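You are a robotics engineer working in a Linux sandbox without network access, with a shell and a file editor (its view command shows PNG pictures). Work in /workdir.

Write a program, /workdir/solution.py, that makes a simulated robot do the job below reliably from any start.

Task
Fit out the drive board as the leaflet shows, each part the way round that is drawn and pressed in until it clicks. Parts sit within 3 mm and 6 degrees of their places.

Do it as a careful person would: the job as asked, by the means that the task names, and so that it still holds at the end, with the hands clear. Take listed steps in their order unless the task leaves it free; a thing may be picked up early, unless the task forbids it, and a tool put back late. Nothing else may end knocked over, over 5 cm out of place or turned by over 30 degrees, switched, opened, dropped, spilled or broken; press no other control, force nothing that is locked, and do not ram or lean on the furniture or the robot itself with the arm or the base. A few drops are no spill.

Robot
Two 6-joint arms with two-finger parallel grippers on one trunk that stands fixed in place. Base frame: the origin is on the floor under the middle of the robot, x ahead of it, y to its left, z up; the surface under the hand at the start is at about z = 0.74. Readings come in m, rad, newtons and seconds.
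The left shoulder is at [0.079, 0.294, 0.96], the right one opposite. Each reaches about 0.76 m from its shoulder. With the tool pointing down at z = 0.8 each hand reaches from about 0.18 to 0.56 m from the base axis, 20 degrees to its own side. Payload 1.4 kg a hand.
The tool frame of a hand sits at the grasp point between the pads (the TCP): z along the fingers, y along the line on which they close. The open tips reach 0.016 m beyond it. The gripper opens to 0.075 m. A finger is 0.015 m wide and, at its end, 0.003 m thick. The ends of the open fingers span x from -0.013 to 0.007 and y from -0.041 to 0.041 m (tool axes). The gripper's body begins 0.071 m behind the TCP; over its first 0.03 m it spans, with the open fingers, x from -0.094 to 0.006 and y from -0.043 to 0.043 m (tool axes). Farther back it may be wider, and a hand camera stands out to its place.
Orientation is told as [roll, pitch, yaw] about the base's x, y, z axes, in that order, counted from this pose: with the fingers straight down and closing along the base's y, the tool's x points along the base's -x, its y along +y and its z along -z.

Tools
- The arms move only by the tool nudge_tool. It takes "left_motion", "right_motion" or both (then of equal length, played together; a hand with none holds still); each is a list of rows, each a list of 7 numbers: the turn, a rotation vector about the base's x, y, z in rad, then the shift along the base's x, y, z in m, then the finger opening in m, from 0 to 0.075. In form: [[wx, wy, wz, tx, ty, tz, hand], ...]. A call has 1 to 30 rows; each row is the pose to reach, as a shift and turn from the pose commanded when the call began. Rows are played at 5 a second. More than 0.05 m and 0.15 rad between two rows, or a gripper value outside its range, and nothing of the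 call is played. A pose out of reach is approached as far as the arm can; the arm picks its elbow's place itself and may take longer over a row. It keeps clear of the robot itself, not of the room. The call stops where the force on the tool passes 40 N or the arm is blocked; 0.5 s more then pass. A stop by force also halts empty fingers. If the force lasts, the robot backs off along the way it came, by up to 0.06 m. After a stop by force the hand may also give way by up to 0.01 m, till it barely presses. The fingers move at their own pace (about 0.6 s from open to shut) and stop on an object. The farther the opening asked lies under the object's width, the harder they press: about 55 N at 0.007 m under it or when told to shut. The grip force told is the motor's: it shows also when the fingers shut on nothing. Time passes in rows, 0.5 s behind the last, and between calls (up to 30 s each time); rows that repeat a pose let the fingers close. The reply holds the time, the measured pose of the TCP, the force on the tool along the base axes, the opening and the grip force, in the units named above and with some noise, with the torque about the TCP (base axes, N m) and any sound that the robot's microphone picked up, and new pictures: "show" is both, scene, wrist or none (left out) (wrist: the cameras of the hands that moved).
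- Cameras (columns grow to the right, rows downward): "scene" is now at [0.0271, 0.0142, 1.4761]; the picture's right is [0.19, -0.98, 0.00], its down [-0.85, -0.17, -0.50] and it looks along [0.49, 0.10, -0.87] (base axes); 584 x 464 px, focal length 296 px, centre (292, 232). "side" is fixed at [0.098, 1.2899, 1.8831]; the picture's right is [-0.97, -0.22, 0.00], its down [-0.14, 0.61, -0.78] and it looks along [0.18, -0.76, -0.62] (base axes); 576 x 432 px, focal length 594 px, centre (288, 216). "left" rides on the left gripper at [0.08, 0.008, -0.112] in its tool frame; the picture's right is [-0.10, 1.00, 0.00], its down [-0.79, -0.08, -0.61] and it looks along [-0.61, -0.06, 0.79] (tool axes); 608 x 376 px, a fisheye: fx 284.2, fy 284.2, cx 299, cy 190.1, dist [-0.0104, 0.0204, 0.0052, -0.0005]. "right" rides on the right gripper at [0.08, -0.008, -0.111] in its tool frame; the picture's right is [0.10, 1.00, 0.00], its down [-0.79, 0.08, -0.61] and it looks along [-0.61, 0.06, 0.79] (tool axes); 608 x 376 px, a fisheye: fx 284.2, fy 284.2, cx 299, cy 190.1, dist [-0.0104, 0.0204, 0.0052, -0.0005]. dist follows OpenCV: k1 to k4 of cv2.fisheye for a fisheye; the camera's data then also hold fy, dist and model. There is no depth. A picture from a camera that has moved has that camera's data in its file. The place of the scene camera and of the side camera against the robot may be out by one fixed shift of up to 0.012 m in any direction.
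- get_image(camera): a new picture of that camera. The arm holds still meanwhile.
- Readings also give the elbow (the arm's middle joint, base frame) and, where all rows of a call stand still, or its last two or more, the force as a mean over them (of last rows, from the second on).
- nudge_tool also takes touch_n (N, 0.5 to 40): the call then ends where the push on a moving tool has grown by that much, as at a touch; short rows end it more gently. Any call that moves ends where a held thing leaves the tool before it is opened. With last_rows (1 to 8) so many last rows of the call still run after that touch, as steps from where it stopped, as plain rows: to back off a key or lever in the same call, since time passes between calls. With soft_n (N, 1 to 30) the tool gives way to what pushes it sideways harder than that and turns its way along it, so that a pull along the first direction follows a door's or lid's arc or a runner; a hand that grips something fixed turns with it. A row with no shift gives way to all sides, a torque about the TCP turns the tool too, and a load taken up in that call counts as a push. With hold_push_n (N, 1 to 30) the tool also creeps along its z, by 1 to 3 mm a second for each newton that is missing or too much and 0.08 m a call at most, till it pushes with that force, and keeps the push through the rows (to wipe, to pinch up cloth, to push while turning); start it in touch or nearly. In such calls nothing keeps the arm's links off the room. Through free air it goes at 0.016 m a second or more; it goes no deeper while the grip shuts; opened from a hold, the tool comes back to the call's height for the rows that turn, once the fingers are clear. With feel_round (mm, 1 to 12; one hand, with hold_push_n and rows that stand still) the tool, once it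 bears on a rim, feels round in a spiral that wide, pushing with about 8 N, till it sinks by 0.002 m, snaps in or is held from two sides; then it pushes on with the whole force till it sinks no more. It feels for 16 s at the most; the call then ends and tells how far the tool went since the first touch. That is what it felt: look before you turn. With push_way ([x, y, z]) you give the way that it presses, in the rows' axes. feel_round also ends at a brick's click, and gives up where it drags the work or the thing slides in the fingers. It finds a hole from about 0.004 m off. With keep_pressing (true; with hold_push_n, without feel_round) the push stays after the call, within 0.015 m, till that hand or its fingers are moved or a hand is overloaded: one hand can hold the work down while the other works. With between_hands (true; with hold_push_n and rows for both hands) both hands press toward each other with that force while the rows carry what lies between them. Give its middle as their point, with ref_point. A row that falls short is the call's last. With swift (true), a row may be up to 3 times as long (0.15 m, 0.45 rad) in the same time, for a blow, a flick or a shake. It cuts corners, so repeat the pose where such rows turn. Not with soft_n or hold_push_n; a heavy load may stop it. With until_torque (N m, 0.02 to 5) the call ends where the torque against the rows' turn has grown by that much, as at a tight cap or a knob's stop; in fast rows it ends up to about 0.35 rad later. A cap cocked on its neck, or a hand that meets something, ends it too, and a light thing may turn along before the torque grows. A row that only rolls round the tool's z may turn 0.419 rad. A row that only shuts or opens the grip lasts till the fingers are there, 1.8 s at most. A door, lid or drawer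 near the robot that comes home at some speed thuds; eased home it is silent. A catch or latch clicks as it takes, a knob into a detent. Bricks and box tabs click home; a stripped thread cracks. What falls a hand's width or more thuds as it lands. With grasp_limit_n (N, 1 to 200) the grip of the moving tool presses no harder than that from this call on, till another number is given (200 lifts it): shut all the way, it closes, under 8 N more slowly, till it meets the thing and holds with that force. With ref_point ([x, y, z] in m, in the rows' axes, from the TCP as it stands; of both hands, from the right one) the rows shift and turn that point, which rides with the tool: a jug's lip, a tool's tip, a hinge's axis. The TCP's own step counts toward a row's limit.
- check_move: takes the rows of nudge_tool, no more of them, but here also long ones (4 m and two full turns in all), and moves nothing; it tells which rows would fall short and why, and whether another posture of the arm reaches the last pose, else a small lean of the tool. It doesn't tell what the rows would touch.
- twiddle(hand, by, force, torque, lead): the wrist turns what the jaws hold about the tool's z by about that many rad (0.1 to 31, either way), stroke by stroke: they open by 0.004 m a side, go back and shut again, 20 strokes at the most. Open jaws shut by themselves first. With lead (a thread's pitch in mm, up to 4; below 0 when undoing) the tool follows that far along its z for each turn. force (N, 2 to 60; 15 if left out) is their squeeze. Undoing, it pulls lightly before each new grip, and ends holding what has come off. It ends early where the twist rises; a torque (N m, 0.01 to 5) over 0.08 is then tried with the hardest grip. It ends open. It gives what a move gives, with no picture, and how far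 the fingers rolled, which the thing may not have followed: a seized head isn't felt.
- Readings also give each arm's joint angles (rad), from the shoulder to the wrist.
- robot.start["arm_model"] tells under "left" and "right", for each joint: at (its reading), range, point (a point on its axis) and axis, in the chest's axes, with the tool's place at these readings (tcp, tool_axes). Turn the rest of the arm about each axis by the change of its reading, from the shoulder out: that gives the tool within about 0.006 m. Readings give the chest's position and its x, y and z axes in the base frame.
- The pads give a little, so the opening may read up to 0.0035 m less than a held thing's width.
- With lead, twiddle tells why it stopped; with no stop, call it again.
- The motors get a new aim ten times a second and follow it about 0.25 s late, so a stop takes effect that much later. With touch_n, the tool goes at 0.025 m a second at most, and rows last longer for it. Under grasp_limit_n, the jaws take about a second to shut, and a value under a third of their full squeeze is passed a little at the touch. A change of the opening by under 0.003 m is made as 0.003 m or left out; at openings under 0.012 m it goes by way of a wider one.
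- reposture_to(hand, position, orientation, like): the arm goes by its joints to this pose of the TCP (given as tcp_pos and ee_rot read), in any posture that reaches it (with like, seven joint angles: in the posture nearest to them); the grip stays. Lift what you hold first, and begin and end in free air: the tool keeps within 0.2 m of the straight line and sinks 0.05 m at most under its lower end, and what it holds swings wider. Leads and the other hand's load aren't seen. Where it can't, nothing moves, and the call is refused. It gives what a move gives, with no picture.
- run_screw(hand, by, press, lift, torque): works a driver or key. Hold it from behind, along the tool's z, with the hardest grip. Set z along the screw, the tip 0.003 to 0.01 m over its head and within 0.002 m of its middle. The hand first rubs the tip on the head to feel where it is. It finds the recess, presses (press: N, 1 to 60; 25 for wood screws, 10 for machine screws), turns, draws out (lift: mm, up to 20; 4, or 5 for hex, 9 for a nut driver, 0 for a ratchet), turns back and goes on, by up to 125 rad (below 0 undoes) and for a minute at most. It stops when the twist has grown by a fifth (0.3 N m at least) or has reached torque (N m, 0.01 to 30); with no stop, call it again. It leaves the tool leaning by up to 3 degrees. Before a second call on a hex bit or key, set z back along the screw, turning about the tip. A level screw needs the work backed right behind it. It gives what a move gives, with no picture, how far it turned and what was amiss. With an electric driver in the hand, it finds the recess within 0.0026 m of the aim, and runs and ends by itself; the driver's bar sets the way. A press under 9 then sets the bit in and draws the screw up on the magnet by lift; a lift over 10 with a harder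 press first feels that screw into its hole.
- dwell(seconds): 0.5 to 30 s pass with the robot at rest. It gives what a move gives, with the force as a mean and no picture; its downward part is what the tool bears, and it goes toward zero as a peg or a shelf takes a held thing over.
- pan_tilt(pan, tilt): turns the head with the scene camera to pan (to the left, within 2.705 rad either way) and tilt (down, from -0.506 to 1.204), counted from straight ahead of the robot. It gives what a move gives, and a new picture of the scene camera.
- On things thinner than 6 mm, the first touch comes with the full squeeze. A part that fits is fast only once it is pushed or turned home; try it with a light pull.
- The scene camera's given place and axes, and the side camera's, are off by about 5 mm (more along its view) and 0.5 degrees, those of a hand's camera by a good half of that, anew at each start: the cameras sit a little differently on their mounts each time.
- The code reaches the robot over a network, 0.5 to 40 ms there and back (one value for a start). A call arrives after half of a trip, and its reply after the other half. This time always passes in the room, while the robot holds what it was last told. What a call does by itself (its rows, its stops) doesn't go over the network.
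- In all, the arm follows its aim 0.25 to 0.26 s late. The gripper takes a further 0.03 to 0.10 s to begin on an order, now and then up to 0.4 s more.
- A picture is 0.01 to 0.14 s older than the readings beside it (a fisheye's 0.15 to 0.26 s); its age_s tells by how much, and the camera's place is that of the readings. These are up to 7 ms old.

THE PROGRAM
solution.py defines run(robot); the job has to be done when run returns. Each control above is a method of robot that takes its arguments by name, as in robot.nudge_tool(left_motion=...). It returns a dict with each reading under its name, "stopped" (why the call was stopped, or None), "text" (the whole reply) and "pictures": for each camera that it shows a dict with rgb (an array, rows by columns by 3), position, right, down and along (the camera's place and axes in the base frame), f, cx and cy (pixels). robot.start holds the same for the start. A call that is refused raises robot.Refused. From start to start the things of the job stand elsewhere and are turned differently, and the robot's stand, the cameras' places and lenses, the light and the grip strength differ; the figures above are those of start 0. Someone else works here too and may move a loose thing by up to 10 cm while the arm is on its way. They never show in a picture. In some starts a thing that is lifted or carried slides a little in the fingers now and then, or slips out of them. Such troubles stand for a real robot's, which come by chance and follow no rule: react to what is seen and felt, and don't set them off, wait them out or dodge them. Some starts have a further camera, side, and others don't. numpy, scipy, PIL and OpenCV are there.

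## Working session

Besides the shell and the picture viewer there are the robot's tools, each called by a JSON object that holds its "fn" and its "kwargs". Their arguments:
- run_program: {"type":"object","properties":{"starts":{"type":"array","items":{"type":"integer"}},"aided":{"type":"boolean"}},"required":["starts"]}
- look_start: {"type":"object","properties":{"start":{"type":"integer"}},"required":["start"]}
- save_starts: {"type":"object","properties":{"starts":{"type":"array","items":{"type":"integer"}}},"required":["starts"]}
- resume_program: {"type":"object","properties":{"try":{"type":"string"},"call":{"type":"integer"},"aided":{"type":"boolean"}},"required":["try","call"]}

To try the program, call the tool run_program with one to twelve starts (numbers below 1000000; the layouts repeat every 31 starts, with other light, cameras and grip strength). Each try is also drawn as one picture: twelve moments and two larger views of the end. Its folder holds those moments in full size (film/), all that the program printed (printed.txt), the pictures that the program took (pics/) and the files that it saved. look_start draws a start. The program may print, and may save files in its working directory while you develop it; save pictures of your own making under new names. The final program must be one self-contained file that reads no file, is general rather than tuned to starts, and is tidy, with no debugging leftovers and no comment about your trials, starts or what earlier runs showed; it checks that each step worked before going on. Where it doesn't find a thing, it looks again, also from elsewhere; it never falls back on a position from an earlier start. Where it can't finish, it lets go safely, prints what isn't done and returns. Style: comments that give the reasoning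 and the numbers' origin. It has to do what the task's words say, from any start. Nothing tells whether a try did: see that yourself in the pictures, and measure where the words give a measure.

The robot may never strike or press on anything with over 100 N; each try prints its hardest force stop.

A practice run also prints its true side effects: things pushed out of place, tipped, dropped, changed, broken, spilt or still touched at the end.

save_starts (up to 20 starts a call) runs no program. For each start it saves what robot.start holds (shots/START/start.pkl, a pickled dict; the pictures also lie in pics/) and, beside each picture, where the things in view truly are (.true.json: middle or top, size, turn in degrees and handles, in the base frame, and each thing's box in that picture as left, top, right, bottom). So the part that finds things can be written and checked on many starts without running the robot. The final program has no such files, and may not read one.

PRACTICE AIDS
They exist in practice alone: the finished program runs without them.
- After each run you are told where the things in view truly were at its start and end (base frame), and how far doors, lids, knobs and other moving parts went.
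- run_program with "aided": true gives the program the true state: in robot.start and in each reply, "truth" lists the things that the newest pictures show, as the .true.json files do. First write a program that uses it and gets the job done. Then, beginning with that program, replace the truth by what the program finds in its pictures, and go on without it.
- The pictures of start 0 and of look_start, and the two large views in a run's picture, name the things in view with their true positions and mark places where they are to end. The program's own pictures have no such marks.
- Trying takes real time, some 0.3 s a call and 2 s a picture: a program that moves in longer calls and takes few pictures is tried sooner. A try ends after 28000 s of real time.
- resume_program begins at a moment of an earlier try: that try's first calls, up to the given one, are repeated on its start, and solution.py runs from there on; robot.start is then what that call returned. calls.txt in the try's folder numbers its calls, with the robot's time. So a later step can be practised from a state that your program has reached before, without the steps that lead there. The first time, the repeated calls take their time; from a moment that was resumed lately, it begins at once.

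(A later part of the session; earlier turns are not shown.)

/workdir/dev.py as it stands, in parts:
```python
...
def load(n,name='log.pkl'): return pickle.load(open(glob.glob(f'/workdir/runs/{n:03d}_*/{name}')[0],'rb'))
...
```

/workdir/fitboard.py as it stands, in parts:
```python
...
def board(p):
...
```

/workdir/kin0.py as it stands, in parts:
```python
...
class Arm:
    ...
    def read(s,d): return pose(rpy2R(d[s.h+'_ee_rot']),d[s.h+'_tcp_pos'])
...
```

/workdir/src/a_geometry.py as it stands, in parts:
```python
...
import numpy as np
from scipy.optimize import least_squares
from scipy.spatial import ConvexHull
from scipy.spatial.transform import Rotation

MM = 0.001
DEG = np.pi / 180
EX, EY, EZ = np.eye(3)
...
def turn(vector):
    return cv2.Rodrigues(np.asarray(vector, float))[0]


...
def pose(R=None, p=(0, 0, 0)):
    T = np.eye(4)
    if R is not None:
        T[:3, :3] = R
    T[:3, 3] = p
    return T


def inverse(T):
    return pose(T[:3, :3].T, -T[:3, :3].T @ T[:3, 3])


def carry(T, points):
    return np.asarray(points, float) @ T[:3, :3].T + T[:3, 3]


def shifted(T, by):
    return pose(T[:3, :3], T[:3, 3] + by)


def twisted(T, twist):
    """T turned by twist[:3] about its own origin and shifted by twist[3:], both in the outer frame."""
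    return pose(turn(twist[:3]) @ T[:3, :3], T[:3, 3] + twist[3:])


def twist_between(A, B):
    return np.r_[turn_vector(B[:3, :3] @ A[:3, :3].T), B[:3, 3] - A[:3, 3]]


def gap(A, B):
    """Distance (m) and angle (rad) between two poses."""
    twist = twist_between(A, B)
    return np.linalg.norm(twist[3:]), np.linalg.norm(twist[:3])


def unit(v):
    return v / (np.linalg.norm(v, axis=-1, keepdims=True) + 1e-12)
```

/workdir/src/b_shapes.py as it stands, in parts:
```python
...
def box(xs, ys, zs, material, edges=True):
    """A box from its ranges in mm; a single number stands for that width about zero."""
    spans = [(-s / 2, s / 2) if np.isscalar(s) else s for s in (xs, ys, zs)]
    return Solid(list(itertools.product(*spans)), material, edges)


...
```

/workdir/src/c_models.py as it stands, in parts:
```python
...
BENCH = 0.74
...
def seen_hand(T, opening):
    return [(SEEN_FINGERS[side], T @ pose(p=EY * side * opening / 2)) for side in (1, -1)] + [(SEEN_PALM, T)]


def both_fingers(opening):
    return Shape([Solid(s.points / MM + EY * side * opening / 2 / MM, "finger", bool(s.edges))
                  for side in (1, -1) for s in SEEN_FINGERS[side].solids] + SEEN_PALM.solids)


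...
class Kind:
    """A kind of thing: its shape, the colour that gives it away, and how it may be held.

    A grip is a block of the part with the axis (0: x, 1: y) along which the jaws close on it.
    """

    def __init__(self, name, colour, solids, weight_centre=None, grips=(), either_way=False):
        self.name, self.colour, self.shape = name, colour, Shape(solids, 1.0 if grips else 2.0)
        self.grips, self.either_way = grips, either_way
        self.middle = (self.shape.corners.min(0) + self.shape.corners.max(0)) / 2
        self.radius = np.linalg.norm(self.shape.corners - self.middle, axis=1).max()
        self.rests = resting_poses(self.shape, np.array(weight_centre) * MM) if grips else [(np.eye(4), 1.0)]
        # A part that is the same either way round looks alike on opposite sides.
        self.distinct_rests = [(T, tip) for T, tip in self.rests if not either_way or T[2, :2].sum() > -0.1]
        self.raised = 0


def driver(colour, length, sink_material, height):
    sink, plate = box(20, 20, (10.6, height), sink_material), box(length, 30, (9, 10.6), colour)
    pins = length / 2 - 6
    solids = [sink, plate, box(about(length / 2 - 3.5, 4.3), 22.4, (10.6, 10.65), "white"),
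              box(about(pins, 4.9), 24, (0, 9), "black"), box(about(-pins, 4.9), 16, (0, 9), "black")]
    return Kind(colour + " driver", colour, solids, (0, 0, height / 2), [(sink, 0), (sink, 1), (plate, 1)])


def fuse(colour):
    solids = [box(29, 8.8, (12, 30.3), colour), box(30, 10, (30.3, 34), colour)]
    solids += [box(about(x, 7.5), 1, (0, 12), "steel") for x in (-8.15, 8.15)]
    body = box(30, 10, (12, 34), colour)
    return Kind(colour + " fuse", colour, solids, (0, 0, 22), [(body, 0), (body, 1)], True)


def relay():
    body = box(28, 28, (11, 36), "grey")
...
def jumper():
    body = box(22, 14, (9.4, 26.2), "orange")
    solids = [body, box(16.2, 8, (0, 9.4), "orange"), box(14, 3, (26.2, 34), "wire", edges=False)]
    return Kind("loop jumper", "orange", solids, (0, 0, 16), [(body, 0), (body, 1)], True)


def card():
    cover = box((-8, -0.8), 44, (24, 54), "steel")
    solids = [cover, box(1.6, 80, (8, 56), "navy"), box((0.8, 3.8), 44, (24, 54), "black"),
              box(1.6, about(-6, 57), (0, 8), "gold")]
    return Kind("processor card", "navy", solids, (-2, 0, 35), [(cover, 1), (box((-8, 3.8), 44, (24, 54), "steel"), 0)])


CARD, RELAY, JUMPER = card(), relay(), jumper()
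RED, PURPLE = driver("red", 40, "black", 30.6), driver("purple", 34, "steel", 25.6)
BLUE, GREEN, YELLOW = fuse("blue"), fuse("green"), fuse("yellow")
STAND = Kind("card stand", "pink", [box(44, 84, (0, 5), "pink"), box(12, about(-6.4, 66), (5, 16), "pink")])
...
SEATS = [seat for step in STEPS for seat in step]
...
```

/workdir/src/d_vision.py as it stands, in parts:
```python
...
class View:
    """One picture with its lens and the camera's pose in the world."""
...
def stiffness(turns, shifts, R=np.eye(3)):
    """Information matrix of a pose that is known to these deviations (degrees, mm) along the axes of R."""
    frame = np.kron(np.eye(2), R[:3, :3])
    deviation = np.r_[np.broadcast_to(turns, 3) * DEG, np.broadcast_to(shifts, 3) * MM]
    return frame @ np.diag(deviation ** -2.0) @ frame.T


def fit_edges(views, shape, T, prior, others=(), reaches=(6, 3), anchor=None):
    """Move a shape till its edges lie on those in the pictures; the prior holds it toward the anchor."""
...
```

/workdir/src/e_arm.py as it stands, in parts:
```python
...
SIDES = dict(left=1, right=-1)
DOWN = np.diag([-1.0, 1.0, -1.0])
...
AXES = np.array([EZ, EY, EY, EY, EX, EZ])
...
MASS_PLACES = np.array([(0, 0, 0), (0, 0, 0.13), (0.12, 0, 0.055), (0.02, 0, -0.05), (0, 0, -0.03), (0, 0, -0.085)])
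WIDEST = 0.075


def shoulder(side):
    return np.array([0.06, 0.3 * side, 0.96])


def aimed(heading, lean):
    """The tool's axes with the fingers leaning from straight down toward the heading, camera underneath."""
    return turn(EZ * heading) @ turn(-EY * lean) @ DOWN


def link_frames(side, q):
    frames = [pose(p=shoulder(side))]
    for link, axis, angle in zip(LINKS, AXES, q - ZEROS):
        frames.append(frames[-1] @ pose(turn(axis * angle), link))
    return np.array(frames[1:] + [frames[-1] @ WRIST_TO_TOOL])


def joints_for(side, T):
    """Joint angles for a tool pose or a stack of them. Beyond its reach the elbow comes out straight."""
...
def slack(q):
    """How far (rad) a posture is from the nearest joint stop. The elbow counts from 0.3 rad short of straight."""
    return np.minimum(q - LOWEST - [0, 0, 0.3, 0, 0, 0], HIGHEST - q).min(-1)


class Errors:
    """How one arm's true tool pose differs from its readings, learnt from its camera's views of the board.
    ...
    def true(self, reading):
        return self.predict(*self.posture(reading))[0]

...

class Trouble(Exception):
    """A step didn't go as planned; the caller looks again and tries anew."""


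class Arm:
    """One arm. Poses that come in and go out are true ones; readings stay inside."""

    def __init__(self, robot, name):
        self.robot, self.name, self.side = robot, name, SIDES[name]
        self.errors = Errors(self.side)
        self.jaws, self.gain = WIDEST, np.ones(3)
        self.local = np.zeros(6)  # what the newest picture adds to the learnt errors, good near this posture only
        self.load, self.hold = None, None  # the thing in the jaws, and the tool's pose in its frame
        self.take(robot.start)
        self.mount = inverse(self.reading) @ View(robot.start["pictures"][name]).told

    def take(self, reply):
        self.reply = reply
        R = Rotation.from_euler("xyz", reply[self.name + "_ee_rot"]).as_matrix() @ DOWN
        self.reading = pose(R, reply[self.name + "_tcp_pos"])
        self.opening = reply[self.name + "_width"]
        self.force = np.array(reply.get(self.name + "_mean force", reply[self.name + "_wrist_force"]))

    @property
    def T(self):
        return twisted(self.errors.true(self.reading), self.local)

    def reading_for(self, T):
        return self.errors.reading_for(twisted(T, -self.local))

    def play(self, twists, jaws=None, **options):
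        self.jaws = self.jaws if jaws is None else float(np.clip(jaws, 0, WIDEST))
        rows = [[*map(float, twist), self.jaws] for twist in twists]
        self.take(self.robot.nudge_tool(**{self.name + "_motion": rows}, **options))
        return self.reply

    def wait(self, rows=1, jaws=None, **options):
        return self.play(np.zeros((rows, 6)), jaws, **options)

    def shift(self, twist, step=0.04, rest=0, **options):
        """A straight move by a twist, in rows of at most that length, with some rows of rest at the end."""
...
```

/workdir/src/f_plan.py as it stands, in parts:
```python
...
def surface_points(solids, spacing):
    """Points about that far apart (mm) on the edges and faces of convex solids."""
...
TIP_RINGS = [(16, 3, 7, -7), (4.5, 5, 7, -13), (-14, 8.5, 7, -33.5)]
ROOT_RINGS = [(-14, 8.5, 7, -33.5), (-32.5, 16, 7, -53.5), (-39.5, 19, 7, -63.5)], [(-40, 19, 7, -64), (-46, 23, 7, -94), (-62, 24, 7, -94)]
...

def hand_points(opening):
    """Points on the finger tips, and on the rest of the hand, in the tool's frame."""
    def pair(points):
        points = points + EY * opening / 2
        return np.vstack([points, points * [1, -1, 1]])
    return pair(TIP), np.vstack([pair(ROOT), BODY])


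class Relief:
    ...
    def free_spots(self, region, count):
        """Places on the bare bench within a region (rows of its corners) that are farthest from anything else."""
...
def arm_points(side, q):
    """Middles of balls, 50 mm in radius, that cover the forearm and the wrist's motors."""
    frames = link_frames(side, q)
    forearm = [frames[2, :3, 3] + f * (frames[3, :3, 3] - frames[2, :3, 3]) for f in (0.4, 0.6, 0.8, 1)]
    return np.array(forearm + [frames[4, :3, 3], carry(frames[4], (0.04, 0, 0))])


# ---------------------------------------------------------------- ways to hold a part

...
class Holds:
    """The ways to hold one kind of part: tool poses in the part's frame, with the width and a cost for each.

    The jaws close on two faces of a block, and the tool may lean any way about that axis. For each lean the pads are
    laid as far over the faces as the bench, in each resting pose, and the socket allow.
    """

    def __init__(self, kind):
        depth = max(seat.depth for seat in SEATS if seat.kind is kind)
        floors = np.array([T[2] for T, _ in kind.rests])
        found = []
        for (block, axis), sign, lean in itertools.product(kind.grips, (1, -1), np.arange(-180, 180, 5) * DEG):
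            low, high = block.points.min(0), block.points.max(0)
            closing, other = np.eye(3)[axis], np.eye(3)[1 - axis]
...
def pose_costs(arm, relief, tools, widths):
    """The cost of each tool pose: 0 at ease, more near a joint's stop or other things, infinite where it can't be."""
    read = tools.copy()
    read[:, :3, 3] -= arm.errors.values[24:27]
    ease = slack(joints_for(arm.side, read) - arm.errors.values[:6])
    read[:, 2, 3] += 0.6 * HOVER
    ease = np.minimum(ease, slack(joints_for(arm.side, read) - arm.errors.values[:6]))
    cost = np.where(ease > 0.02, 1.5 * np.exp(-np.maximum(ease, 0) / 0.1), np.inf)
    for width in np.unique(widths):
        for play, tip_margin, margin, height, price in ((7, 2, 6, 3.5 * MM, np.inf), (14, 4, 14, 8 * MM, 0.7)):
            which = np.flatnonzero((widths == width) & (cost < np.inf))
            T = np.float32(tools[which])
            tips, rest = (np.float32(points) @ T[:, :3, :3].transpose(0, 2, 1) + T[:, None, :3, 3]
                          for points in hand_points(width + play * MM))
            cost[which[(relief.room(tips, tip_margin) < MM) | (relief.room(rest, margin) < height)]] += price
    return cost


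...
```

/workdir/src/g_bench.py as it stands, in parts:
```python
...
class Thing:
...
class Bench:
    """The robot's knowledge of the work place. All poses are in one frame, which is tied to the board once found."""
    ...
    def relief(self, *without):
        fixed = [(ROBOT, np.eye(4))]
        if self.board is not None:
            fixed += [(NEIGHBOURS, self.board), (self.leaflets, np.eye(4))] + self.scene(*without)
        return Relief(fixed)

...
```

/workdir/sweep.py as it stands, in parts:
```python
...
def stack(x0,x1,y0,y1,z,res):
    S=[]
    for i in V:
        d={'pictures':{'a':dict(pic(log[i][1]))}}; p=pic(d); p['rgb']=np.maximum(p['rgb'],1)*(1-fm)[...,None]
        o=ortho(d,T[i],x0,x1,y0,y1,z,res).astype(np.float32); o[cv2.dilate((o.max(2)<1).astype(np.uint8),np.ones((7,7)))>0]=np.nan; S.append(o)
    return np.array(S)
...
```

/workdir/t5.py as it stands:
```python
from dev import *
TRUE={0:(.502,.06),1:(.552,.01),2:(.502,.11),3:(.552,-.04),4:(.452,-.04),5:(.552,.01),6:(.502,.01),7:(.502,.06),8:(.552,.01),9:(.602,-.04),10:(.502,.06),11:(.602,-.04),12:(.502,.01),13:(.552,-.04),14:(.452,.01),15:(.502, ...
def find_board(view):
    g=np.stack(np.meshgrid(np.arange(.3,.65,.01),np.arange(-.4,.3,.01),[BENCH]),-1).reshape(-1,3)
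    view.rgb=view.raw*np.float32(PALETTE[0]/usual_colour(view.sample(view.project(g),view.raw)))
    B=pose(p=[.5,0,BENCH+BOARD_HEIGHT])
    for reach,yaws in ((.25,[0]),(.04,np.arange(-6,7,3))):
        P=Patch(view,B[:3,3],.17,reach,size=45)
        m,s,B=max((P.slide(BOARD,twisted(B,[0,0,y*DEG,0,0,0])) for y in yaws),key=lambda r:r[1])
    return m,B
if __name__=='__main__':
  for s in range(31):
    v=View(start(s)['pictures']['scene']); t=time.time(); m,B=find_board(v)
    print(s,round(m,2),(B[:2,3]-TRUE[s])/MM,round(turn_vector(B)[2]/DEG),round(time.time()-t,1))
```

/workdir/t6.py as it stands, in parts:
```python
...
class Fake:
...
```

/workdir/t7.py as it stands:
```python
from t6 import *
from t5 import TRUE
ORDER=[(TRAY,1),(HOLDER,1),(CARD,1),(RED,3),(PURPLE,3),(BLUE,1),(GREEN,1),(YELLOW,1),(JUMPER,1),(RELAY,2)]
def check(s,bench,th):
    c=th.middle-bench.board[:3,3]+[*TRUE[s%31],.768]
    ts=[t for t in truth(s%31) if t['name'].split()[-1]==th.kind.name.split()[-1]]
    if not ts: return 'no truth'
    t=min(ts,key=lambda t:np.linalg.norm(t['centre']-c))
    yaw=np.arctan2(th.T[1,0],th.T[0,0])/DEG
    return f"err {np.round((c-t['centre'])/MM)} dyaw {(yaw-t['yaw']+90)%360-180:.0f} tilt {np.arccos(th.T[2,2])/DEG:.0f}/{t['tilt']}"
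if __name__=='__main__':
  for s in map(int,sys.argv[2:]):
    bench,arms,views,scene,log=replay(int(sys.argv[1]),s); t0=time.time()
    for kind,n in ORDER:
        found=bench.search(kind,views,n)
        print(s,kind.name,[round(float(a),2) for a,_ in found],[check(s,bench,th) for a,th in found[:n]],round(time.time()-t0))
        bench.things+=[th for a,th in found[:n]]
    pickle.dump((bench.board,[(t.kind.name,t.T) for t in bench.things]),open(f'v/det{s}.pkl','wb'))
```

```bash
cd /workdir && cp -r src src_v1 && python3 - <<'E'
p='src/e_arm.py'; s=open(p).read()
a=s.index('class Trouble')
s=s[:a]+'''class Trouble(Exception):
    """A step didn't go as planned; the caller looks again and tries anew."""


def between(A, B, step=0.04):
    """Poses from A to B in steps that a row may take."""
    twist = twist_between(A, B)
    count = int(max(np.linalg.norm(twist[3:]) / step, np.linalg.norm(twist[:3]) / (3 * step))) + 1
    return [twisted(A, twist * (k + 1) / count) for k in range(count)]


class Arm:
    """One arm. Poses that come in and go out are true ones; readings stay inside."""

    def __init__(self, robot, name):
        self.robot, self.name, self.side = robot, name, SIDES[name]
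        self.errors, self.other = Errors(self.side), None
        self.jaws, self.gain = WIDEST, np.ones(3)
        self.local = np.zeros(6)  # what the newest picture adds to the learnt errors; good near this posture only
        self.load, self.hold = None, None  # the thing in the jaws, and the tool's pose in that thing's frame
        self.take(robot.start)
        self.aim = self.reading  # the reading that the present command would lead to in free air
        self.mount = inverse(self.reading) @ View(robot.start["pictures"][name]).told

    def take(self, reply):
        self.reply = reply
        R = Rotation.from_euler("xyz", reply[self.name + "_ee_rot"]).as_matrix() @ DOWN
        self.reading = pose(R, reply[self.name + "_tcp_pos"])
        self.opening = reply[self.name + "_width"]

    @property
    def T(self):
        return twisted(self.errors.true(self.reading), self.local)

    def reading_for(self, T):
        return self.errors.reading_for(twisted(T, -self.local))

    def play(self, aims, jaws=None, **options):
        self.jaws = self.jaws if jaws is None else float(np.clip(jaws, 0, WIDEST))
        rows = [[*map(float, twist_between(self.aim, T)), self.jaws] for T in aims]
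        self.take(self.robot.nudge_tool(**{self.name + "_motion": rows}, **options))
        self.aim = self.reading if self.reply["stopped"] else aims[-1]

    def wait(self, rows=1, jaws=None, **options):
        self.play([self.aim] * rows, jaws, **options)

    def follow(self, readings, jaws=None):
        """Go through poses in free air. Counting the rows from the last reading takes out the arm's droop."""
        while len(readings):
            self.aim = self.reading
            readings = between(self.aim, readings[0], 0.045) + readings[1:]
            angles = np.array([gap(self.aim, T)[1] for T in readings[:30]])
            count = (np.cumsum(angles > 1.6) == 0).sum()
            self.play(readings[:count], jaws)
            distance, angle = gap(self.reading, readings[count - 1])
            if self.reply["stopped"] or distance > 0.025 or angle > 0.12:
                raise Trouble(f"the {self.name} arm fell short of its way")
            readings = readings[count:]

    def go(self, T, step=0.04, within=0.01, jaws=None):
        """A straight move in free air. Corrections go 0.7 of the way only, as joints that break loose overshoot."""
        target = self.reading_for(T)
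        self.follow(between(self.reading, target, step), jaws)
        for _ in range(3):
            distance, angle = gap(self.reading, target)
            if distance > within or angle > 12 * within:
                self.follow([twisted(self.reading, 0.7 * twist_between(self.reading, target))])

    def back_off(self, way, step=0.015):
        """A straight move out of a contact, where the arm may lag behind its command."""
        self.play(between(self.aim, shifted(self.reading, way), step))

    def bearing(self, reading, point, force):
        """The aim at which the arm, held at that reading, pushes straight down through a point of the tool's frame.

        The wrist is thirty times softer than the big joints, so an aim straight below would wind it up and tilt the
        part. Each joint is instead aimed ahead by its share of the load.
        """
        q = joints_for(self.side, reading)
        frames = link_frames(self.side, q)[:6]
        levers = np.cross(np.einsum("jab,jb->ja", frames[:, :3, :3], AXES), carry(reading, point) - frames[:, :3, 3])
        return link_frames(self.side, q - force * levers[:, 2] / JOINT_STIFFNESS)[6]

    def press(self, home, point):
        """Push toward a pose, harder step by step, till something clicks; then ease off. Tells whether it clicked."""
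        home, force, clicked = self.reading_for(home), 0, False
        for most in CLICK_FORCES:
            here = shifted(home, EZ * (self.reading[2, 3] - 2 * MM - home[2, 3]))
            ramp = [self.bearing(here, point, f) for f in np.arange(most, force, -3)[::-1]]
            self.play(between(self.aim, ramp[0], 0.01) + ramp[1:] + ramp[-1:] * 2)
            force, clicked = most, "snap" in str(self.reply.get("heard"))
            if clicked or self.reply["stopped"]:
                break
        rest = home if clicked else shifted(home, EZ * max(self.reading[2, 3] + 3 * MM - home[2, 3], 0))
        self.play(between(self.aim, rest, 0.015))
        return clicked

    def picture(self):
        """A view from the hand's camera. One row of rest first, as the picture is 0.26 s older than the readings."""
        self.wait(show="wrist")
        view = View(self.reply["pictures"][self.name], gain=self.gain)
        view.reading, view.opening = self.reading, self.opening
        self.place(view)
        return view

    def place(self, view):
        view.T = twisted(self.errors.true(view.reading), self.local) @ self.mount
        view.hand = seen_hand(inverse(self.mount), view.opening)

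    def fit_mount(self, views):
        """The camera sits a few millimetres off its given place. Its own open fingers show where."""
        for view in views:
            view.T, view.hand = self.mount, []
        fingers = both_fingers(views[0].opening)
        self.mount = inverse(fit_edges(views, fingers, np.eye(4), stiffness(0.05, 3), (), (12, 6, 3)).T) @ self.mount


'''
s=s.replace('''WIDEST = 0.075
''','''# Torque per angle (N m / rad) by which a joint is held off its aim, from the readings while pressing on the board.
JOINT_STIFFNESS = np.array([370, 370, 370, 12, 12, 12])
CLICK_FORCES = (15, 22, 29)  # N; push fits take 6 to 30 N, and the robot stops by itself at 40 N
WIDEST = 0.075
''')
open(p,'w').write(s)

p='src/c_models.py'; s=open(p).read()
s=s.replace("[(sink, 0), (sink, 1), (plate, 1)])","[(sink, 0, 0.2), (sink, 1, 0)])")
s=s.replace('''    return Kind(colour + " fuse", colour, solids, (0, 0, 22), [(body, 0), (body, 1)], True)''','''    grips = [(body, 0, 2), (body, 1, 0), (box(22, 10, (0, 34), colour), 2, None)]
    return Kind(colour + " fuse", colour, solids, (0, 0, 22), grips, True)''')
s=s.replace('''(0, 0, 22), [(body, 0), (body, 1)], True)


def jumper''','''(0, 0, 22), [(body, 0, 0.8), (body, 1, 0), (box(22, 18, (0, 36), "grey"), 2, None)], True)


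def jumper''')
s=s.replace('''(0, 0, 16), [(body, 0), (body, 1)], True)''','''(0, 0, 16), [(body, 0, 0.8), (body, 1, 0)], True)''')
s=s.replace('''[(cover, 1), (box((-8, 3.8), 44, (24, 54), "steel"), 0)])''','''[(cover, 1, 0), (box((-8, 3.8), 44, (24, 54), "steel"), 0, 0)])''')
s=s.replace('''    A grip is a block of the part with the axis (0: x, 1: y) along which the jaws close on it.
''','''    A grip is a block of the part, the axis (0: x, 1: y, 2: z) along which the jaws close on it, and its cost for
    plugging in: best are jaws that close across the slot, for they centre the part where it matters. A grip
    without that cost is over the pins, and only good for moving the part on the bench.
''')
open(p,'w').write(s)
E
cat > /tmp/plan_tail.py <<'E'
# ---------------------------------------------------------------- ways to hold a part


def inside_solid(solid, points, margin):
    return (points @ solid.planes[:, :3].T + solid.planes[:, 3] < margin).all(-1)


def finger_section(z):
    """A finger's thickness and the x of its back (mm) at a height z (mm) of the tool's frame."""
    rings = np.array(TIP_RINGS + ROOT_RINGS[0][1:] + ROOT_RINGS[1])[::-1]
    return np.interp(z, rings[:, 0], rings[:, 1]), np.interp(z, rings[:, 0], rings[:, 3])


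def hand_clearance(points, opening):
    """Roughly how far (m) the nearest of some points (last but one axis, in the tool's frame) is from the hand."""
    x, y, z = np.moveaxis(points / MM, -1, 0)
    thick, back = finger_section(z)
    out = np.abs(y) - opening / 2 / MM
    finger = np.maximum.reduce([x - 7, 0.75 * (back - x), -out, out - thick, z - 16])
    body = np.maximum.reduce([x - 7, -94 - x, np.abs(y) - 43, z + 62])
    camera = np.maximum.reduce([x - 95, -x, np.abs(y) - 25, z + 98])
    return np.minimum.reduce([finger, body, camera]).min(-1) * MM


class Holds:
    """The ways to hold one kind of part: tool poses in the part's frame, with the width and a cost for each.

    The jaws close on two faces of a block, and the tool may lean any way about that axis. For each lean the pads are
    laid as far over the faces as the bench, in each resting pose, the socket, or room for a second hand allow.
    """

    def __init__(self, kind):
        depth = max(seat.depth for seat in SEATS if seat.kind is kind)
        floors = np.array([T[2] for T, _ in kind.rests])
        found = []
        for (block, axis, plugging), sign, lean in itertools.product(kind.grips, (1, -1), np.arange(-180, 180, 6) * DEG):
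            low, high = block.points.min(0), block.points.max(0)
            closing, face = np.eye(3)[axis], np.delete(np.eye(3), axis, 0)
            way = np.array([np.sin(lean), -np.cos(lean)]) @ face
            R = np.c_[np.cross(sign * closing, way), sign * closing, way]
            middle, width, size = (low + high) / 2, (high - low)[axis], face @ (high - low)

            def grid(reach, step):
                spans = [np.arange(-(r // step), r // step + 0.5) * step for r in reach]
                return middle + np.stack(np.meshgrid(*spans), -1).reshape(-1, 2) @ face

            places, samples = grid(size / 2 + 8 * MM, 1.5 * MM) - 9 * MM * way, grid(size / 2 - 0.3 * MM, 2.3 * MM)
            x, _, z = np.moveaxis(np.float32(samples @ R / MM) - np.float32(places @ R / MM)[:, None], -1, 0)
            covered = (z < 16) & (z > -6) & (x < 7) & (x > np.minimum(-7 - 0.52 * (16 - z), 1.1 * z - 18))
            area = covered.sum(1) * 2.3 ** 2
            places, covered, area = places[area > 30], covered[area > 30], area[area > 30]
            pads = covered @ samples / covered.sum(1)[:, None]
            # A push goes straight through pads that lie over the block's middle; beside it, it would turn the part.
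            cost = 60 / np.minimum(area, 200) + 0.04 * np.abs((pads - middle) @ face[0]) / MM + (plugging is None)
            tips, rest = (points @ R.T for points in hand_points(width + 2 * MM))
            for solid in kind.shape.solids:
                if np.abs(solid.points[:, axis] - middle[axis]).max() > width / 2 + 0.1 * MM:
                    for margin, price in ((4 * MM, 0.5), (1.5 * MM, np.inf)):
                        cost[inside_solid(solid, places[:, None] + tips, margin).any(1)] += price
            room = np.minimum((tips @ floors[:, :3].T).min(0), (rest @ floors[:, :3].T).min(0) - 3 * MM)
            room = places @ floors[:, :3].T + floors[:, 3] + room
            lowest = places[:, 2] + tips[:, 2].min()
            wishes = [[column] for column in room.T]
            if plugging is not None:
                wishes += [[column, lowest - depth - MM] for column in room.T] + [[lowest - depth - MM]]
                wishes += [[column, low[2] + 9 * MM - pads[:, 2]] for column in room.T] + [[lowest - high[2] + 15 * MM]]
            chosen = set()
            for wish, need in itertools.product(wishes, (1.5 * MM, 4.5 * MM)):
                fitting = np.where(np.min(wish, 0) > need, cost, np.inf)
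                if len(fitting) and fitting.min() < np.inf:
                    chosen.add(fitting.argmin())
            # A leaning hand bends under the push and sees the socket at a flat angle.
            seating = np.inf if plugging is None or way[2] > -0.62 else plugging + 8 * (1 + way[2])
            found += [(pose(R, places[k]), width, cost[k], seating, room[k] > MM) for k in chosen]
        self.T, self.width, self.cost, self.seating, self.clears_bench = (np.array(column) for column in zip(*found))
        self.takers = np.flatnonzero((self.seating < 1.7) & (self.cost < 1))

    def passing_costs(self, giver, width):
        """The cost of taking the part with each of the takers' holds, while another hand holds it like this."""
        relative = np.float32(inverse(giver) @ self.T[self.takers])
        clearance = np.full(len(self.takers), np.inf)
        for taken in np.unique(self.width[self.takers]):
            which = np.flatnonzero(self.width[self.takers] == taken)
            for own, other in ((width, taken + PASSING_PLAY), (width, taken), (width + PASSING_PLAY, taken)):
                which = which[clearance[which] > 2 * MM]
                points = np.float32(np.vstack(hand_points(other))) @ relative[which, :3, :3].transpose(0, 2, 1)
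                clearance[which] = np.minimum(clearance[which], hand_clearance(points + relative[which, None, :3, 3], own))
        return np.where(clearance > 2 * MM, PASSING + 2 * np.exp(-np.abs(clearance) / (2.5 * MM)), np.inf)

    @functools.cached_property
    def passing(self):
        costs = np.full((len(self.T), len(self.takers)), np.inf)
        for k in np.flatnonzero(self.clears_bench.any(1) & (self.seating > 1.7) & (self.cost < 1)):
            costs[k] = self.passing_costs(self.T[k], self.width[k])
        return costs


@functools.cache
def holds_of(kind):
    """All fuses have one shape."""
    return holds_of(BLUE) if kind in (GREEN, YELLOW) else Holds(kind)


# ---------------------------------------------------------------- choosing arm, hold and regrasps

HOVER = 0.04  # the hand comes straight down, and goes straight up, over this height
PASSING_PLAY = 0.011  # by this much the jaws stand open while a part goes from hand to hand
# The cost of setting a part down once, and of passing it to the other hand, against 1 for a tight or stretched grasp.
REGRASP, PASSING = 2.5, 1.8


def pose_costs(arm, relief, tools, widths):
    """The cost of each tool pose: 0 at ease, more near a joint's stop or other things, infinite where it can't be."""
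    ease = np.minimum(arm.ease(tools), arm.ease(tools + pose(np.zeros((3, 3)), 0.6 * HOVER * EZ) * [[1], [1], [1], [0]]))
    cost = np.where(ease > 0.02, 1.5 * np.exp(-np.maximum(ease, 0) / 0.1), np.inf)
    for width in np.unique(widths):
        for play, tip_margin, margin, height, price in ((7, 2, 6, 3.5 * MM, np.inf), (14, 4, 14, 8 * MM, 0.7)):
            which = np.flatnonzero((widths == width) & (cost < np.inf))
            T = np.float32(tools[which])
            tips, rest = (np.float32(points) @ T[:, :3, :3].transpose(0, 2, 1) + T[:, None, :3, 3]
                          for points in hand_points(width + play * MM))
            cost[which[(relief.room(tips, tip_margin) < MM) | (relief.room(rest, margin) < height)]] += price
    return cost


class Plan:
    """The cheapest ways to bring a part to its seat: straight, through the other hand, or by way of the bench.

    A part that lies on its side is taken from above and passed to the other hand, which takes it by its head.
    """

    def __init__(self, arms, kind, seat_pose, relief, spots):
        self.arms, self.kind, self.relief, self.holds = arms, kind, relief, holds_of(kind)
        self.goals = [seat_pose @ pose(turn(EZ * a)) for a in (0, np.pi)[:1 + kind.either_way]]
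        self.spots, self.stages, self.passes = spots, None, False
        holds = self.holds
        self.seated = np.array([self.seat_costs(arm, holds.T, holds.width).min(0) for arm in arms]) + holds.seating + holds.cost
        self.to_go = self.seated

    def seat_costs(self, arm, holds, widths):
        return np.array([pose_costs(arm, self.relief, goal @ holds, widths) for goal in self.goals])

    def add_passes(self):
        passed = (self.holds.passing + self.seated[::-1, None, self.holds.takers]).min(2, initial=np.inf)
        self.to_go, self.passes = np.minimum(self.to_go, passed + self.holds.cost), True

    def add_stages(self):
        """Resting poses on free spots, each with the cost of going on from it, by two rounds of value iteration."""
        stages, costs = [np.zeros((0, 4, 4))], [np.zeros((0, len(self.arms), len(self.holds.T)))]
        for number, (rest, tip) in enumerate(self.kind.rests):
            usable = np.flatnonzero(self.holds.clears_bench[:, number])
            if tip < 20 * DEG or not len(usable) or not self.spots:
                continue
            rest = shifted(rest, -carry(rest, self.kind.middle) * [1, 1, 0])
            poses = np.array([pose(turn(EZ * a), spot) @ rest for spot in self.spots for a in np.arange(0, 360, 30) * DEG])
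            tools = (poses[:, None] @ self.holds.T[usable]).reshape(-1, 4, 4)
            cost = np.full((len(poses), len(self.arms), len(self.holds.T)), np.inf)
            for k, arm in enumerate(self.arms):
                widths = np.tile(self.holds.width[usable], len(poses))
                cost[:, k, usable] = pose_costs(arm, self.relief, tools, widths).reshape(len(poses), -1) + 0.1 / tip
            stages.append(poses)
            costs.append(cost)
        self.stages, costs = np.concatenate(stages), np.concatenate(costs)
        for _ in range(2):
            self.onward = (costs + self.to_go).min((1, 2), initial=np.inf) + REGRASP
            self.to_go = np.minimum(self.to_go, (costs + self.onward[:, None, None]).min(0, initial=np.inf) + self.holds.cost)

    def pick(self, T, dislike=0):
        """The cost of all that follows for the part at pose T, with the best arm and hold."""
        here = np.array([pose_costs(arm, self.relief, T @ self.holds.T, self.holds.width) for arm in self.arms]) + dislike
        if here.min() < np.inf:
            if not self.passes and (here + self.to_go).min() > PASSING + 1:
                self.add_passes()
            if self.stages is None and (here + self.to_go).min() > REGRASP + self.seated.min() + 1.5:
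                self.add_stages()
        k, hold = np.unravel_index((here + self.to_go).argmin(), here.shape)
        return (here + self.to_go).min(), self.arms[k], hold

    def seat_pose(self, arm, hold):
        """The cost of plugging in the part as the arm truly holds it, by the number of the hold that was meant."""
        costs = self.seat_costs(arm, arm.hold[None], self.holds.width[[hold]])[:, 0] + self.holds.seating[hold]
        return costs.min(), self.goals[costs.argmin()]

    def takers(self, arm, hold):
        """Holds with which the other hand could take the part and plug it in, each with its cost, the best first."""
        costs = self.holds.passing_costs(arm.hold, self.holds.width[hold])
        costs = costs + self.seated[self.arms.index(arm.other), self.holds.takers]
        return [(costs[k], self.holds.takers[k]) for k in np.argsort(costs)[:12] if costs[k] < np.inf]

    def stage_pose(self, arm, hold):
        """The cost of going on by way of the bench, and where to set the part down."""
        if not self.passes:
            self.add_passes()
        if self.stages is None:
            self.add_stages()
        # If the part has slid so that the fingers would touch down first, it is let go from a little higher.
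        for drop in (0, 0.003, 0.008, 0.02):
            tools = self.stages @ arm.hold
            tools[:, 2, 3] += drop + MM
            costs = pose_costs(arm, self.relief, tools, np.full(len(tools), self.holds.width[hold])) + np.minimum(self.onward, 30)
            if costs.min(initial=np.inf) < np.inf:
                return costs.min() + drop / 0.005, shifted(self.stages[costs.argmin()], EZ * drop)
        return np.inf, None


def meeting_pose(giver, hold, relief):
    """Where to hold a part so that the other hand can take it with that hold: low, at ease, the arms well apart."""
    turns = Rotation.random(4000, random_state=0).as_matrix()
    turns = turns[((turns @ giver.hold[:3, 2])[:, 2] < 0) & ((turns @ hold[:3, 2])[:, 2] < 0)]
    places = np.array(list(itertools.product((0.3, 0.36, 0.42), (-0.07, 0, 0.07), BENCH + np.array([0.11, 0.15, 0.2]))))
    poses = np.tile(np.eye(4), (len(turns), len(places), 1, 1))
    poses[..., :3, :3], poses[..., :3, 3] = turns[:, None], places - (turns @ giver.load.kind.middle)[:, None]
    poses = poses.reshape(-1, 4, 4)
    hands = [(giver, giver.hold), (giver.other, hold)]
    cost = 6 * poses[:, 2, 3]
    for arm, H in hands:
        ease = np.minimum(arm.ease(poses @ H), arm.ease(poses @ H @ STANDOFF))
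        cost += np.where(ease > 0.1, 3 * np.exp(-np.maximum(ease, 0) / 0.25), np.inf) + arm.side * (poses @ H)[:, 1, 2]
    hand = np.vstack(hand_points(0.045))
    for k in np.argsort(cost)[:300]:
        if cost[k] < np.inf and all(is_free(relief, arm, poses[k] @ H @ back, hand) for arm, H in hands for back in (np.eye(4), STANDOFF)):
            balls = [arm_points(arm.side, joints_for(arm.side, poses[k] @ H)) for arm, H in hands]
            if cdist(*balls).min() > 0.16:
                return poses[k]
    return None


STANDOFF = pose(p=-0.07 * EZ)  # from here a hand comes up to the other one, and to here it draws back


E
python3 - <<'E'
p='/workdir/src/f_plan.py'; s=open(p).read()
a=s.index('# ---------------------------------------------------------------- ways to hold')
s=s[:a]+open('/tmp/plan_tail.py').read()
s=s.replace("arm.ease(tools + pose(np.zeros((3, 3)), 0.6 * HOVER * EZ) * [[1], [1], [1], [0]]))","arm.ease(pose(p=0.6 * HOVER * EZ) @ tools))")
s=s.replace('''def hand_points(opening):''','''@functools.lru_cache(64)
def hand_points(opening):''')
open(p,'w').write(s)
p='/workdir/src/a_geometry.py'; s=open(p).read()
s=s.replace("from scipy.optimize import least_squares\nfrom scipy.spatial import ConvexHull\n","from scipy.spatial import ConvexHull\nfrom scipy.spatial.distance import cdist\n")
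open(p,'w').write(s)
p='/workdir/src/e_arm.py'; s=open(p).read()
s=s.replace('''    def play(self, aims''','''    def ease(self, tools):
        """The slack of the posture for each of some true poses. The joints' stops are at their readings."""
        return slack(joints_for(self.side, pose(p=-self.errors.values[24:27]) @ tools) - self.errors.values[:6])

    def play(self, aims''')
open(p,'w').write(s)
E
cat > src/h_travel.py <<'E'
# ---------------------------------------------------------------- getting about


def raised(arm, T, height):
    """The pose lifted to at least that height, and drawn toward the shoulder as far as the reach demands."""
    if T[2, 3] >= height:
        return T
    T = shifted(T, EZ * (height - T[2, 3]))
    for _ in range(15):
        if arm.ease(T) > 0:
            return T
        T = shifted(T, 0.01 * unit((shoulder(arm.side) - T[:3, 3]) * [1, 1, 0]))
    return None


def swing_between(side, A, B):
    """Readings from A to B with all joints turning evenly, in steps that a row may take."""
    a, b = joints_for(side, A), joints_for(side, B)
    fine = [link_frames(side, a + f * (b - a))[6] for f in np.linspace(0, 1, 80)]
    way = [A]
    for T, ahead in zip(fine[1:], fine[2:]):
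        distance, angle = gap(way[-1], ahead)
        if distance > 0.04 or angle > 0.13:
            way.append(T)
    return way[1:] + [B]


def is_free(relief, arm, T, hand):
    balls = arm_points(arm.side, joints_for(arm.side, T))
    return relief.room(carry(T, hand), 14) > 0.012 and relief.room(balls[balls[:, 0] > 0.2], 45) > 0.045


def keeps_apart(arm, T, hand):
    """Whether the arm at a pose stays clear of the other arm as that stands."""
    other = arm.other.T
    balls = [arm_points(a.side, joints_for(a.side, P)) for a, P in ((arm, T), (arm.other, other))]
    return (cdist(*balls).min() > 0.12 and cdist(carry(T, hand), balls[1]).min() > 0.065
            and hand_clearance(carry(inverse(other) @ T, hand), arm.other.opening) > 0.015)


def travel(arm, T, relief, jaws=None):
    """Up, across and down to a pose, at the least height that clears everything."""
    hand = [*hand_points(arm.opening), *hand_points(jaws or arm.opening)]
    if arm.load:
        hand.append(carry(inverse(arm.hold), surface_points(arm.load.kind.shape.solids, 10)))
    hand, here = np.vstack(hand), arm.T
    arm.local = np.zeros(6)
    for height in BENCH + np.array([0.05, 0.08, 0.11, 0.14, 0.18, 0.23, 0.3]):
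        A, B = raised(arm, here, height), raised(arm, T, height)
        if A is None or B is None:
            continue
        start, end = arm.reading if A is here else arm.reading_for(A), arm.reading_for(B)
        across = swing_between(arm.side, start, end)
        if all(is_free(relief, arm, P, hand) and keeps_apart(arm, P, hand) for P in [A, *map(arm.errors.true, across)]):
            up = [] if A is here else between(arm.reading, start)
            down = [] if B is T else between(end, arm.reading_for(T), 0.03)
            arm.follow(up + across + down, jaws)
            return
    raise Trouble(f"there is no free way for the {arm.name} arm")


def viewpoints(arm, point, distance, relief, heading, lean=0.0):
    """Free tool poses that show a point from that distance, just clear of the finger tips; the most wanted first."""
    sight = distance * np.array([0, -np.sin(12 * DEG), np.cos(12 * DEG)])
    hand, found = np.vstack(hand_points(WIDEST)), []
    for h, a in itertools.product(np.arange(-120, 121, 15) * DEG, np.arange(-20, 41, 10) * DEG):
        R = aimed(h, a)
        T = pose(R, point - R @ carry(arm.mount, sight))
        if arm.ease(T) > 0.15 and is_free(relief, arm, shifted(T, -0.01 * EZ), hand):
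            found.append((abs(h - heading) + 2.5 * abs(a - lean), T))
    return [T for _, T in sorted(found, key=lambda pair: pair[0])]


def parking(side):
    return pose(aimed(0.6 * side, 0), (0.27, 0.46 * side, 1.0))


E
cat > t9.py <<'E'
from t7 import *
STAGE=np.array([(-.215,-.3,0),(.0,-.3,0),(.0,.27,0),(-.215,.27,0)])
def desc(T,hold):
    t=T@hold; return f"lean {np.arccos(-t[2,2])/DEG*np.sign(-t[2,0]):.0f} head {np.arctan2(-t[0,1],t[1,1])/DEG:.0f}"
for k in (CARD,RED,PURPLE,BLUE,RELAY,JUMPER):
    t0=time.time(); H=holds_of(k); t1=time.time(); P=H.passing; print(k.name,len(H.T),len(H.takers),round(t1-t0,1),round(time.time()-t1,1),np.isfinite(P).any(1).sum(),P.min())
for s in map(int,sys.argv[1:]):
    B,th=pickle.load(open(f'v/det{s}.pkl','rb')); bench=Bench(); bench.board=B; bench.things=[Thing(KINDS[n],T) for n,T in th]
    card=[t for t in bench.things if t.kind is CARD][0]; bench.things.append(Thing(STAND,card.T@pose(p=-EZ*.008)))
    arms=[Arm(Fake(start(s)),h) for h in SIDES]; arms[0].other,arms[1].other=arms[::-1]
    for seat in SEATS:
        t0=time.time(); c=[t for t in bench.things if t.kind is seat.kind and t.seat is None][0]; txt=''
        R=bench.relief(c); P=Plan(arms,seat.kind,B@seat.T,R,R.free_spots(carry(B,STAGE),4)); T=c.T
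        for k in range(4):
            cost,arm,h=P.pick(T)
            if cost==np.inf: txt+=' NONE'; break
            arm.hold=P.holds.T[h]; arm.load=c
            txt+=f' | {cost:.1f} {arm.name} w{P.holds.width[h]*1000:.0f} c{P.holds.cost[h]:.1f} {desc(T,arm.hold)}'
            a,G=P.seat_pose(arm,h); tk=P.takers(arm,h); b=tk[0][0] if tk else np.inf; d,D=P.stage_pose(arm,h) if P.stages is not None else (np.inf,None)
            if a<=min(b,d): txt+=f' seat {desc(G,arm.hold)}'; break
            if b<=d:
                H=P.holds.T[tk[0][1]]; M=meeting_pose(arm,H,R); o=arm.other; o.hold=H
                txt+=f' pass {M is not None and (np.round(carry(M,c.kind.middle),2).tolist(),desc(M,arm.hold),desc(M,H))} w{P.holds.width[tk[0][1]]*1000:.0f} seat {desc(P.seat_pose(o,tk[0][1])[1],H)}'; break
            txt+=' stage'; T=D
        print(s,seat.kind.name,txt,round(time.time()-t0))
        c.T=B@seat.T; c.seat=seat
E
python3 t9.py 0 9
```

```text
processor card 402 74 4.2 0.0 0 inf
red driver 670 128 13.5 1.3 1 2.484787335629005
purple driver 430 78 6.4 0.4 0 inf
blue fuse 1520 94 0.7 2.7 322 1.8389481379889305
relay 1580 224 1.0 12.7 501 1.8111097826467553
loop jumper 1131 238 0.3 5.8 116 2.0312264247437883
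0 processor card  | 3.6 right w44 c1.3 lean 43 head -27 seat lean 42 head -0 0
0 red driver  | 0.9 left w20 c0.3 lean -6 head -89 seat lean -6 head 90 0
0 red driver  | 0.7 left w20 c0.3 lean -1 head -89 seat lean 0 head 90 0
0 red driver  | 1.0 left w20 c0.3 lean 18 head -82 seat lean 18 head -90 0
0 purple driver  | 1.2 left w20 c0.4 lean -12 head -111 seat lean -12 head 90 0
0 purple driver  | 1.7 left w20 c0.4 lean 24 head 64 seat lean 24 head -90 0
0 purple driver  | 1.4 right w20 c0.4 lean 18 head 6 seat lean 18 head 90 0Traceback (most recent call last):
  File "/workdir/t9.py", line 22, in <module>
    H=P.holds.T[tk[0][1]]; M=meeting_pose(arm,H,R); o=arm.other; o.hold=H
                             ~~~~~~~~~~~~^^^^^^^^^
  File "/workdir/src/f_plan.py", line 296, in meeting_pose
    if cost[k] < np.inf and all(is_free(relief, arm, poses[k] @ H @ back, hand) for arm, H in hands for back in (np.eye(4), STANDOFF)):
                            ~~~^^^^^^^^^^^^^^^^^^^^^^^^^^^^^^^^^^^^^^^^^^^^^^^^^^^^^^^^^^^^^^^^^^^^^^^^^^^^^^^^^^^^^^^^^^^^^^^^^^^^^^^
  File "/workdir/src/f_plan.py", line 296, in <genexpr>
    if cost[k] < np.inf and all(is_free(relief, arm, poses[k] @ H @ back, hand) for arm, H in hands for back in (np.eye(4), STANDOFF)):
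                                ~~~~~~~^^^^^^^^^^^^^^^^^^^^^^^^^^^^^^^^^^^^^^^^
  File "/workdir/src/h_travel.py", line 30, in is_free
    return relief.room(carry(T, hand), 14) > 0.012 and relief.room(balls[balls[:, 0] > 0.2], 45) > 0.045
                                                       ~~~~~~~~~~~^^^^^^^^^^^^^^^^^^^^^^^^^^^^^^
  File "/workdir/src/f_plan.py", line 54, in room
    return (points[..., 2] - self.grown[margin][i, j]).min(-1)
           ~~~~~~~~~~~~~~~~~~~~~~~~~~~~~~~~~~~~~~~~~~~~~~~^^^^
    return umr_minimum(a, axis, None, out, keepdims, initial, where)
ValueError: zero-size array to reduction operation minimum which has no identity
```

```bash
cd /workdir && python3 - <<'E'
p='src/f_plan.py'; s=open(p).read()
a=s.index('def inside_solid'); b=s.index('def finger_section')
s=s[:a]+'''def box_clearance(solid, places, points):
    """For each place, how far some points about it stay from a box."""
    low, high = solid.points.min(0), solid.points.max(0)
    apart = np.abs(np.float32(places - (low + high) / 2).T[..., None] + np.float32(points).T[:, None])
    return (apart - np.float32(high - low)[:, None, None] / 2).max(0).min(1)


'''+s[b:]
s=s.replace('''                    for margin, price in ((4 * MM, 0.5), (1.5 * MM, np.inf)):
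                        cost[inside_solid(solid, places[:, None] + tips, margin).any(1)] += price
''','''                    cost += np.array([np.inf, 0.5, 0])[np.digitize(box_clearance(solid, places, tips), (1.5 * MM, 4 * MM))]
''')
s=s.replace('''                which = which[clearance[which] > 2 * MM]
                points = np.float32(np.vstack(hand_points(other))) @ relative[which, :3, :3].transpose(0, 2, 1)
                clearance[which] = np.minimum(clearance[which], hand_clearance(points + relative[which, None, :3, 3], own))
''','''                for points in hand_points(other)[:1 + (other > taken)]:
                    which = which[clearance[which] > 2 * MM]
                    points = np.float32(points) @ relative[which, :3, :3].transpose(0, 2, 1) + relative[which, None, :3, 3]
                    clearance[which] = np.minimum(clearance[which], hand_clearance(points, own))
''')
s=s.replace("return (points[..., 2] - self.grown[margin][i, j]).min(-1)","return (points[..., 2] - self.grown[margin][i, j]).min(-1, initial=1)")
s=s.replace("self.takers = np.flatnonzero((self.seating < 1.7) & (self.cost < 1))","self.takers = np.flatnonzero((self.seating < 1.7) & (self.cost < 0.8))")
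open(p,'w').write(s)
E
python3 t9.py 0 9
```

```text
processor card 402 74 2.6 0.0 0 inf
red driver 670 128 4.9 0.3 1 2.484787335629005
purple driver 430 74 4.3 0.1 0 inf
blue fuse 1520 94 0.8 1.5 322 1.8389481379889305
relay 1580 222 1.1 4.0 501 1.8111097826467553
loop jumper 1131 234 0.5 1.6 102 2.142443270973015
0 processor card  | 3.6 right w44 c1.3 lean 43 head -27 seat lean 42 head -0 0
0 red driver  | 0.9 left w20 c0.3 lean -6 head -89 seat lean -6 head 90 0
0 red driver  | 0.7 left w20 c0.3 lean -1 head -89 seat lean 0 head 90 0
0 red driver  | 1.0 left w20 c0.3 lean 18 head -82 seat lean 18 head -90 0
0 purple driver  | 1.2 left w20 c0.4 lean -12 head -111 seat lean -12 head 90 0
0 purple driver  | 1.7 left w20 c0.4 lean 24 head 64 seat lean 24 head -90 0
0 purple driver  | 1.4 right w20 c0.4 lean 18 head 6 seat lean 18 head 90 0
0 blue fuse  | 4.3 left w30 c0.8 lean 20 head -23 pass ([0.42, -0.07, 0.85], 'lean -72 head -117', 'lean -69 head -89') w10 seat lean 30 head -0 2
0 green fuse  | 5.2 left w30 c0.8 lean 20 head -56 pass ([0.42, -0.07, 0.85], 'lean -72 head -117', 'lean -64 head -89') w10 seat lean 36 head -0 2
0 yellow fuse  | 7.6 left w34 c1.9 lean 30 head 4 stage | 3.0 right w30 c0.6 lean 4 head 150 pass ([0.36, -0.07, 0.85], 'lean -45 head -51', 'lean -46 head -162') w10 seat lean 6 head -0 2
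0 relay  | 2.6 right w28 c0.3 lean -30 head 112 pass ([0.3, -0.07, 0.85], 'lean -54 head -85', 'lean 76 head -114') w28 seat lean 0 head -0 1
0 relay  | 2.7 right w28 c0.3 lean -0 head -67 pass ([0.42, -0.07, 0.85], 'lean -44 head -67', 'lean 56 head -1') w28 seat lean 6 head -0 1
0 loop jumper  NONE 0
9 processor card  | 4.7 right w44 c2.0 lean 50 head -11 seat lean 48 head -0 0
9 red driver  | 2.4 right w20 c0.3 lean 42 head 61 seat lean 42 head -0 0
9 red driver  | 2.0 left w20 c0.3 lean 36 head -24 seat lean 36 head -0 0
9 red driver  | 1.7 left w20 c0.3 lean 30 head -105 seat lean 30 head -0 0
9 purple driver  | 3.6 right w20 c0.6 lean 42 head -6 seat lean 42 head -0 0
9 purple driver  | 4.9 left w20 c0.3 lean -0 head 31 stage | 1.8 right w20 c0.6 lean 30 head 90 seat lean 30 head -0 1
9 purple driver  | 1.7 right w20 c0.6 lean 30 head 80 seat lean 30 head -0 0
9 blue fuse  | 4.2 left w30 c0.8 lean 20 head -78 pass ([0.42, -0.07, 0.89], 'lean -72 head -117', 'lean -69 head -89') w10 seat lean 30 head -0 1
9 green fuse  NONE 0
9 yellow fuse  NONE 0
9 relay  | 3.8 right w28 c0.3 lean 0 head -56 pass ([0.36, -0.07, 0.85], 'lean -57 head -72', 'lean 51 head 12') w28 seat lean 30 head -0 1
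9 relay  NONE 0
9 loop jumper  | 4.5 left w22 c0.6 lean 30 head 20 pass ([0.3, 0.07, 0.85], 'lean 57 head -108', 'lean 68 head 141') w14 seat lean 12 head -0 1
```

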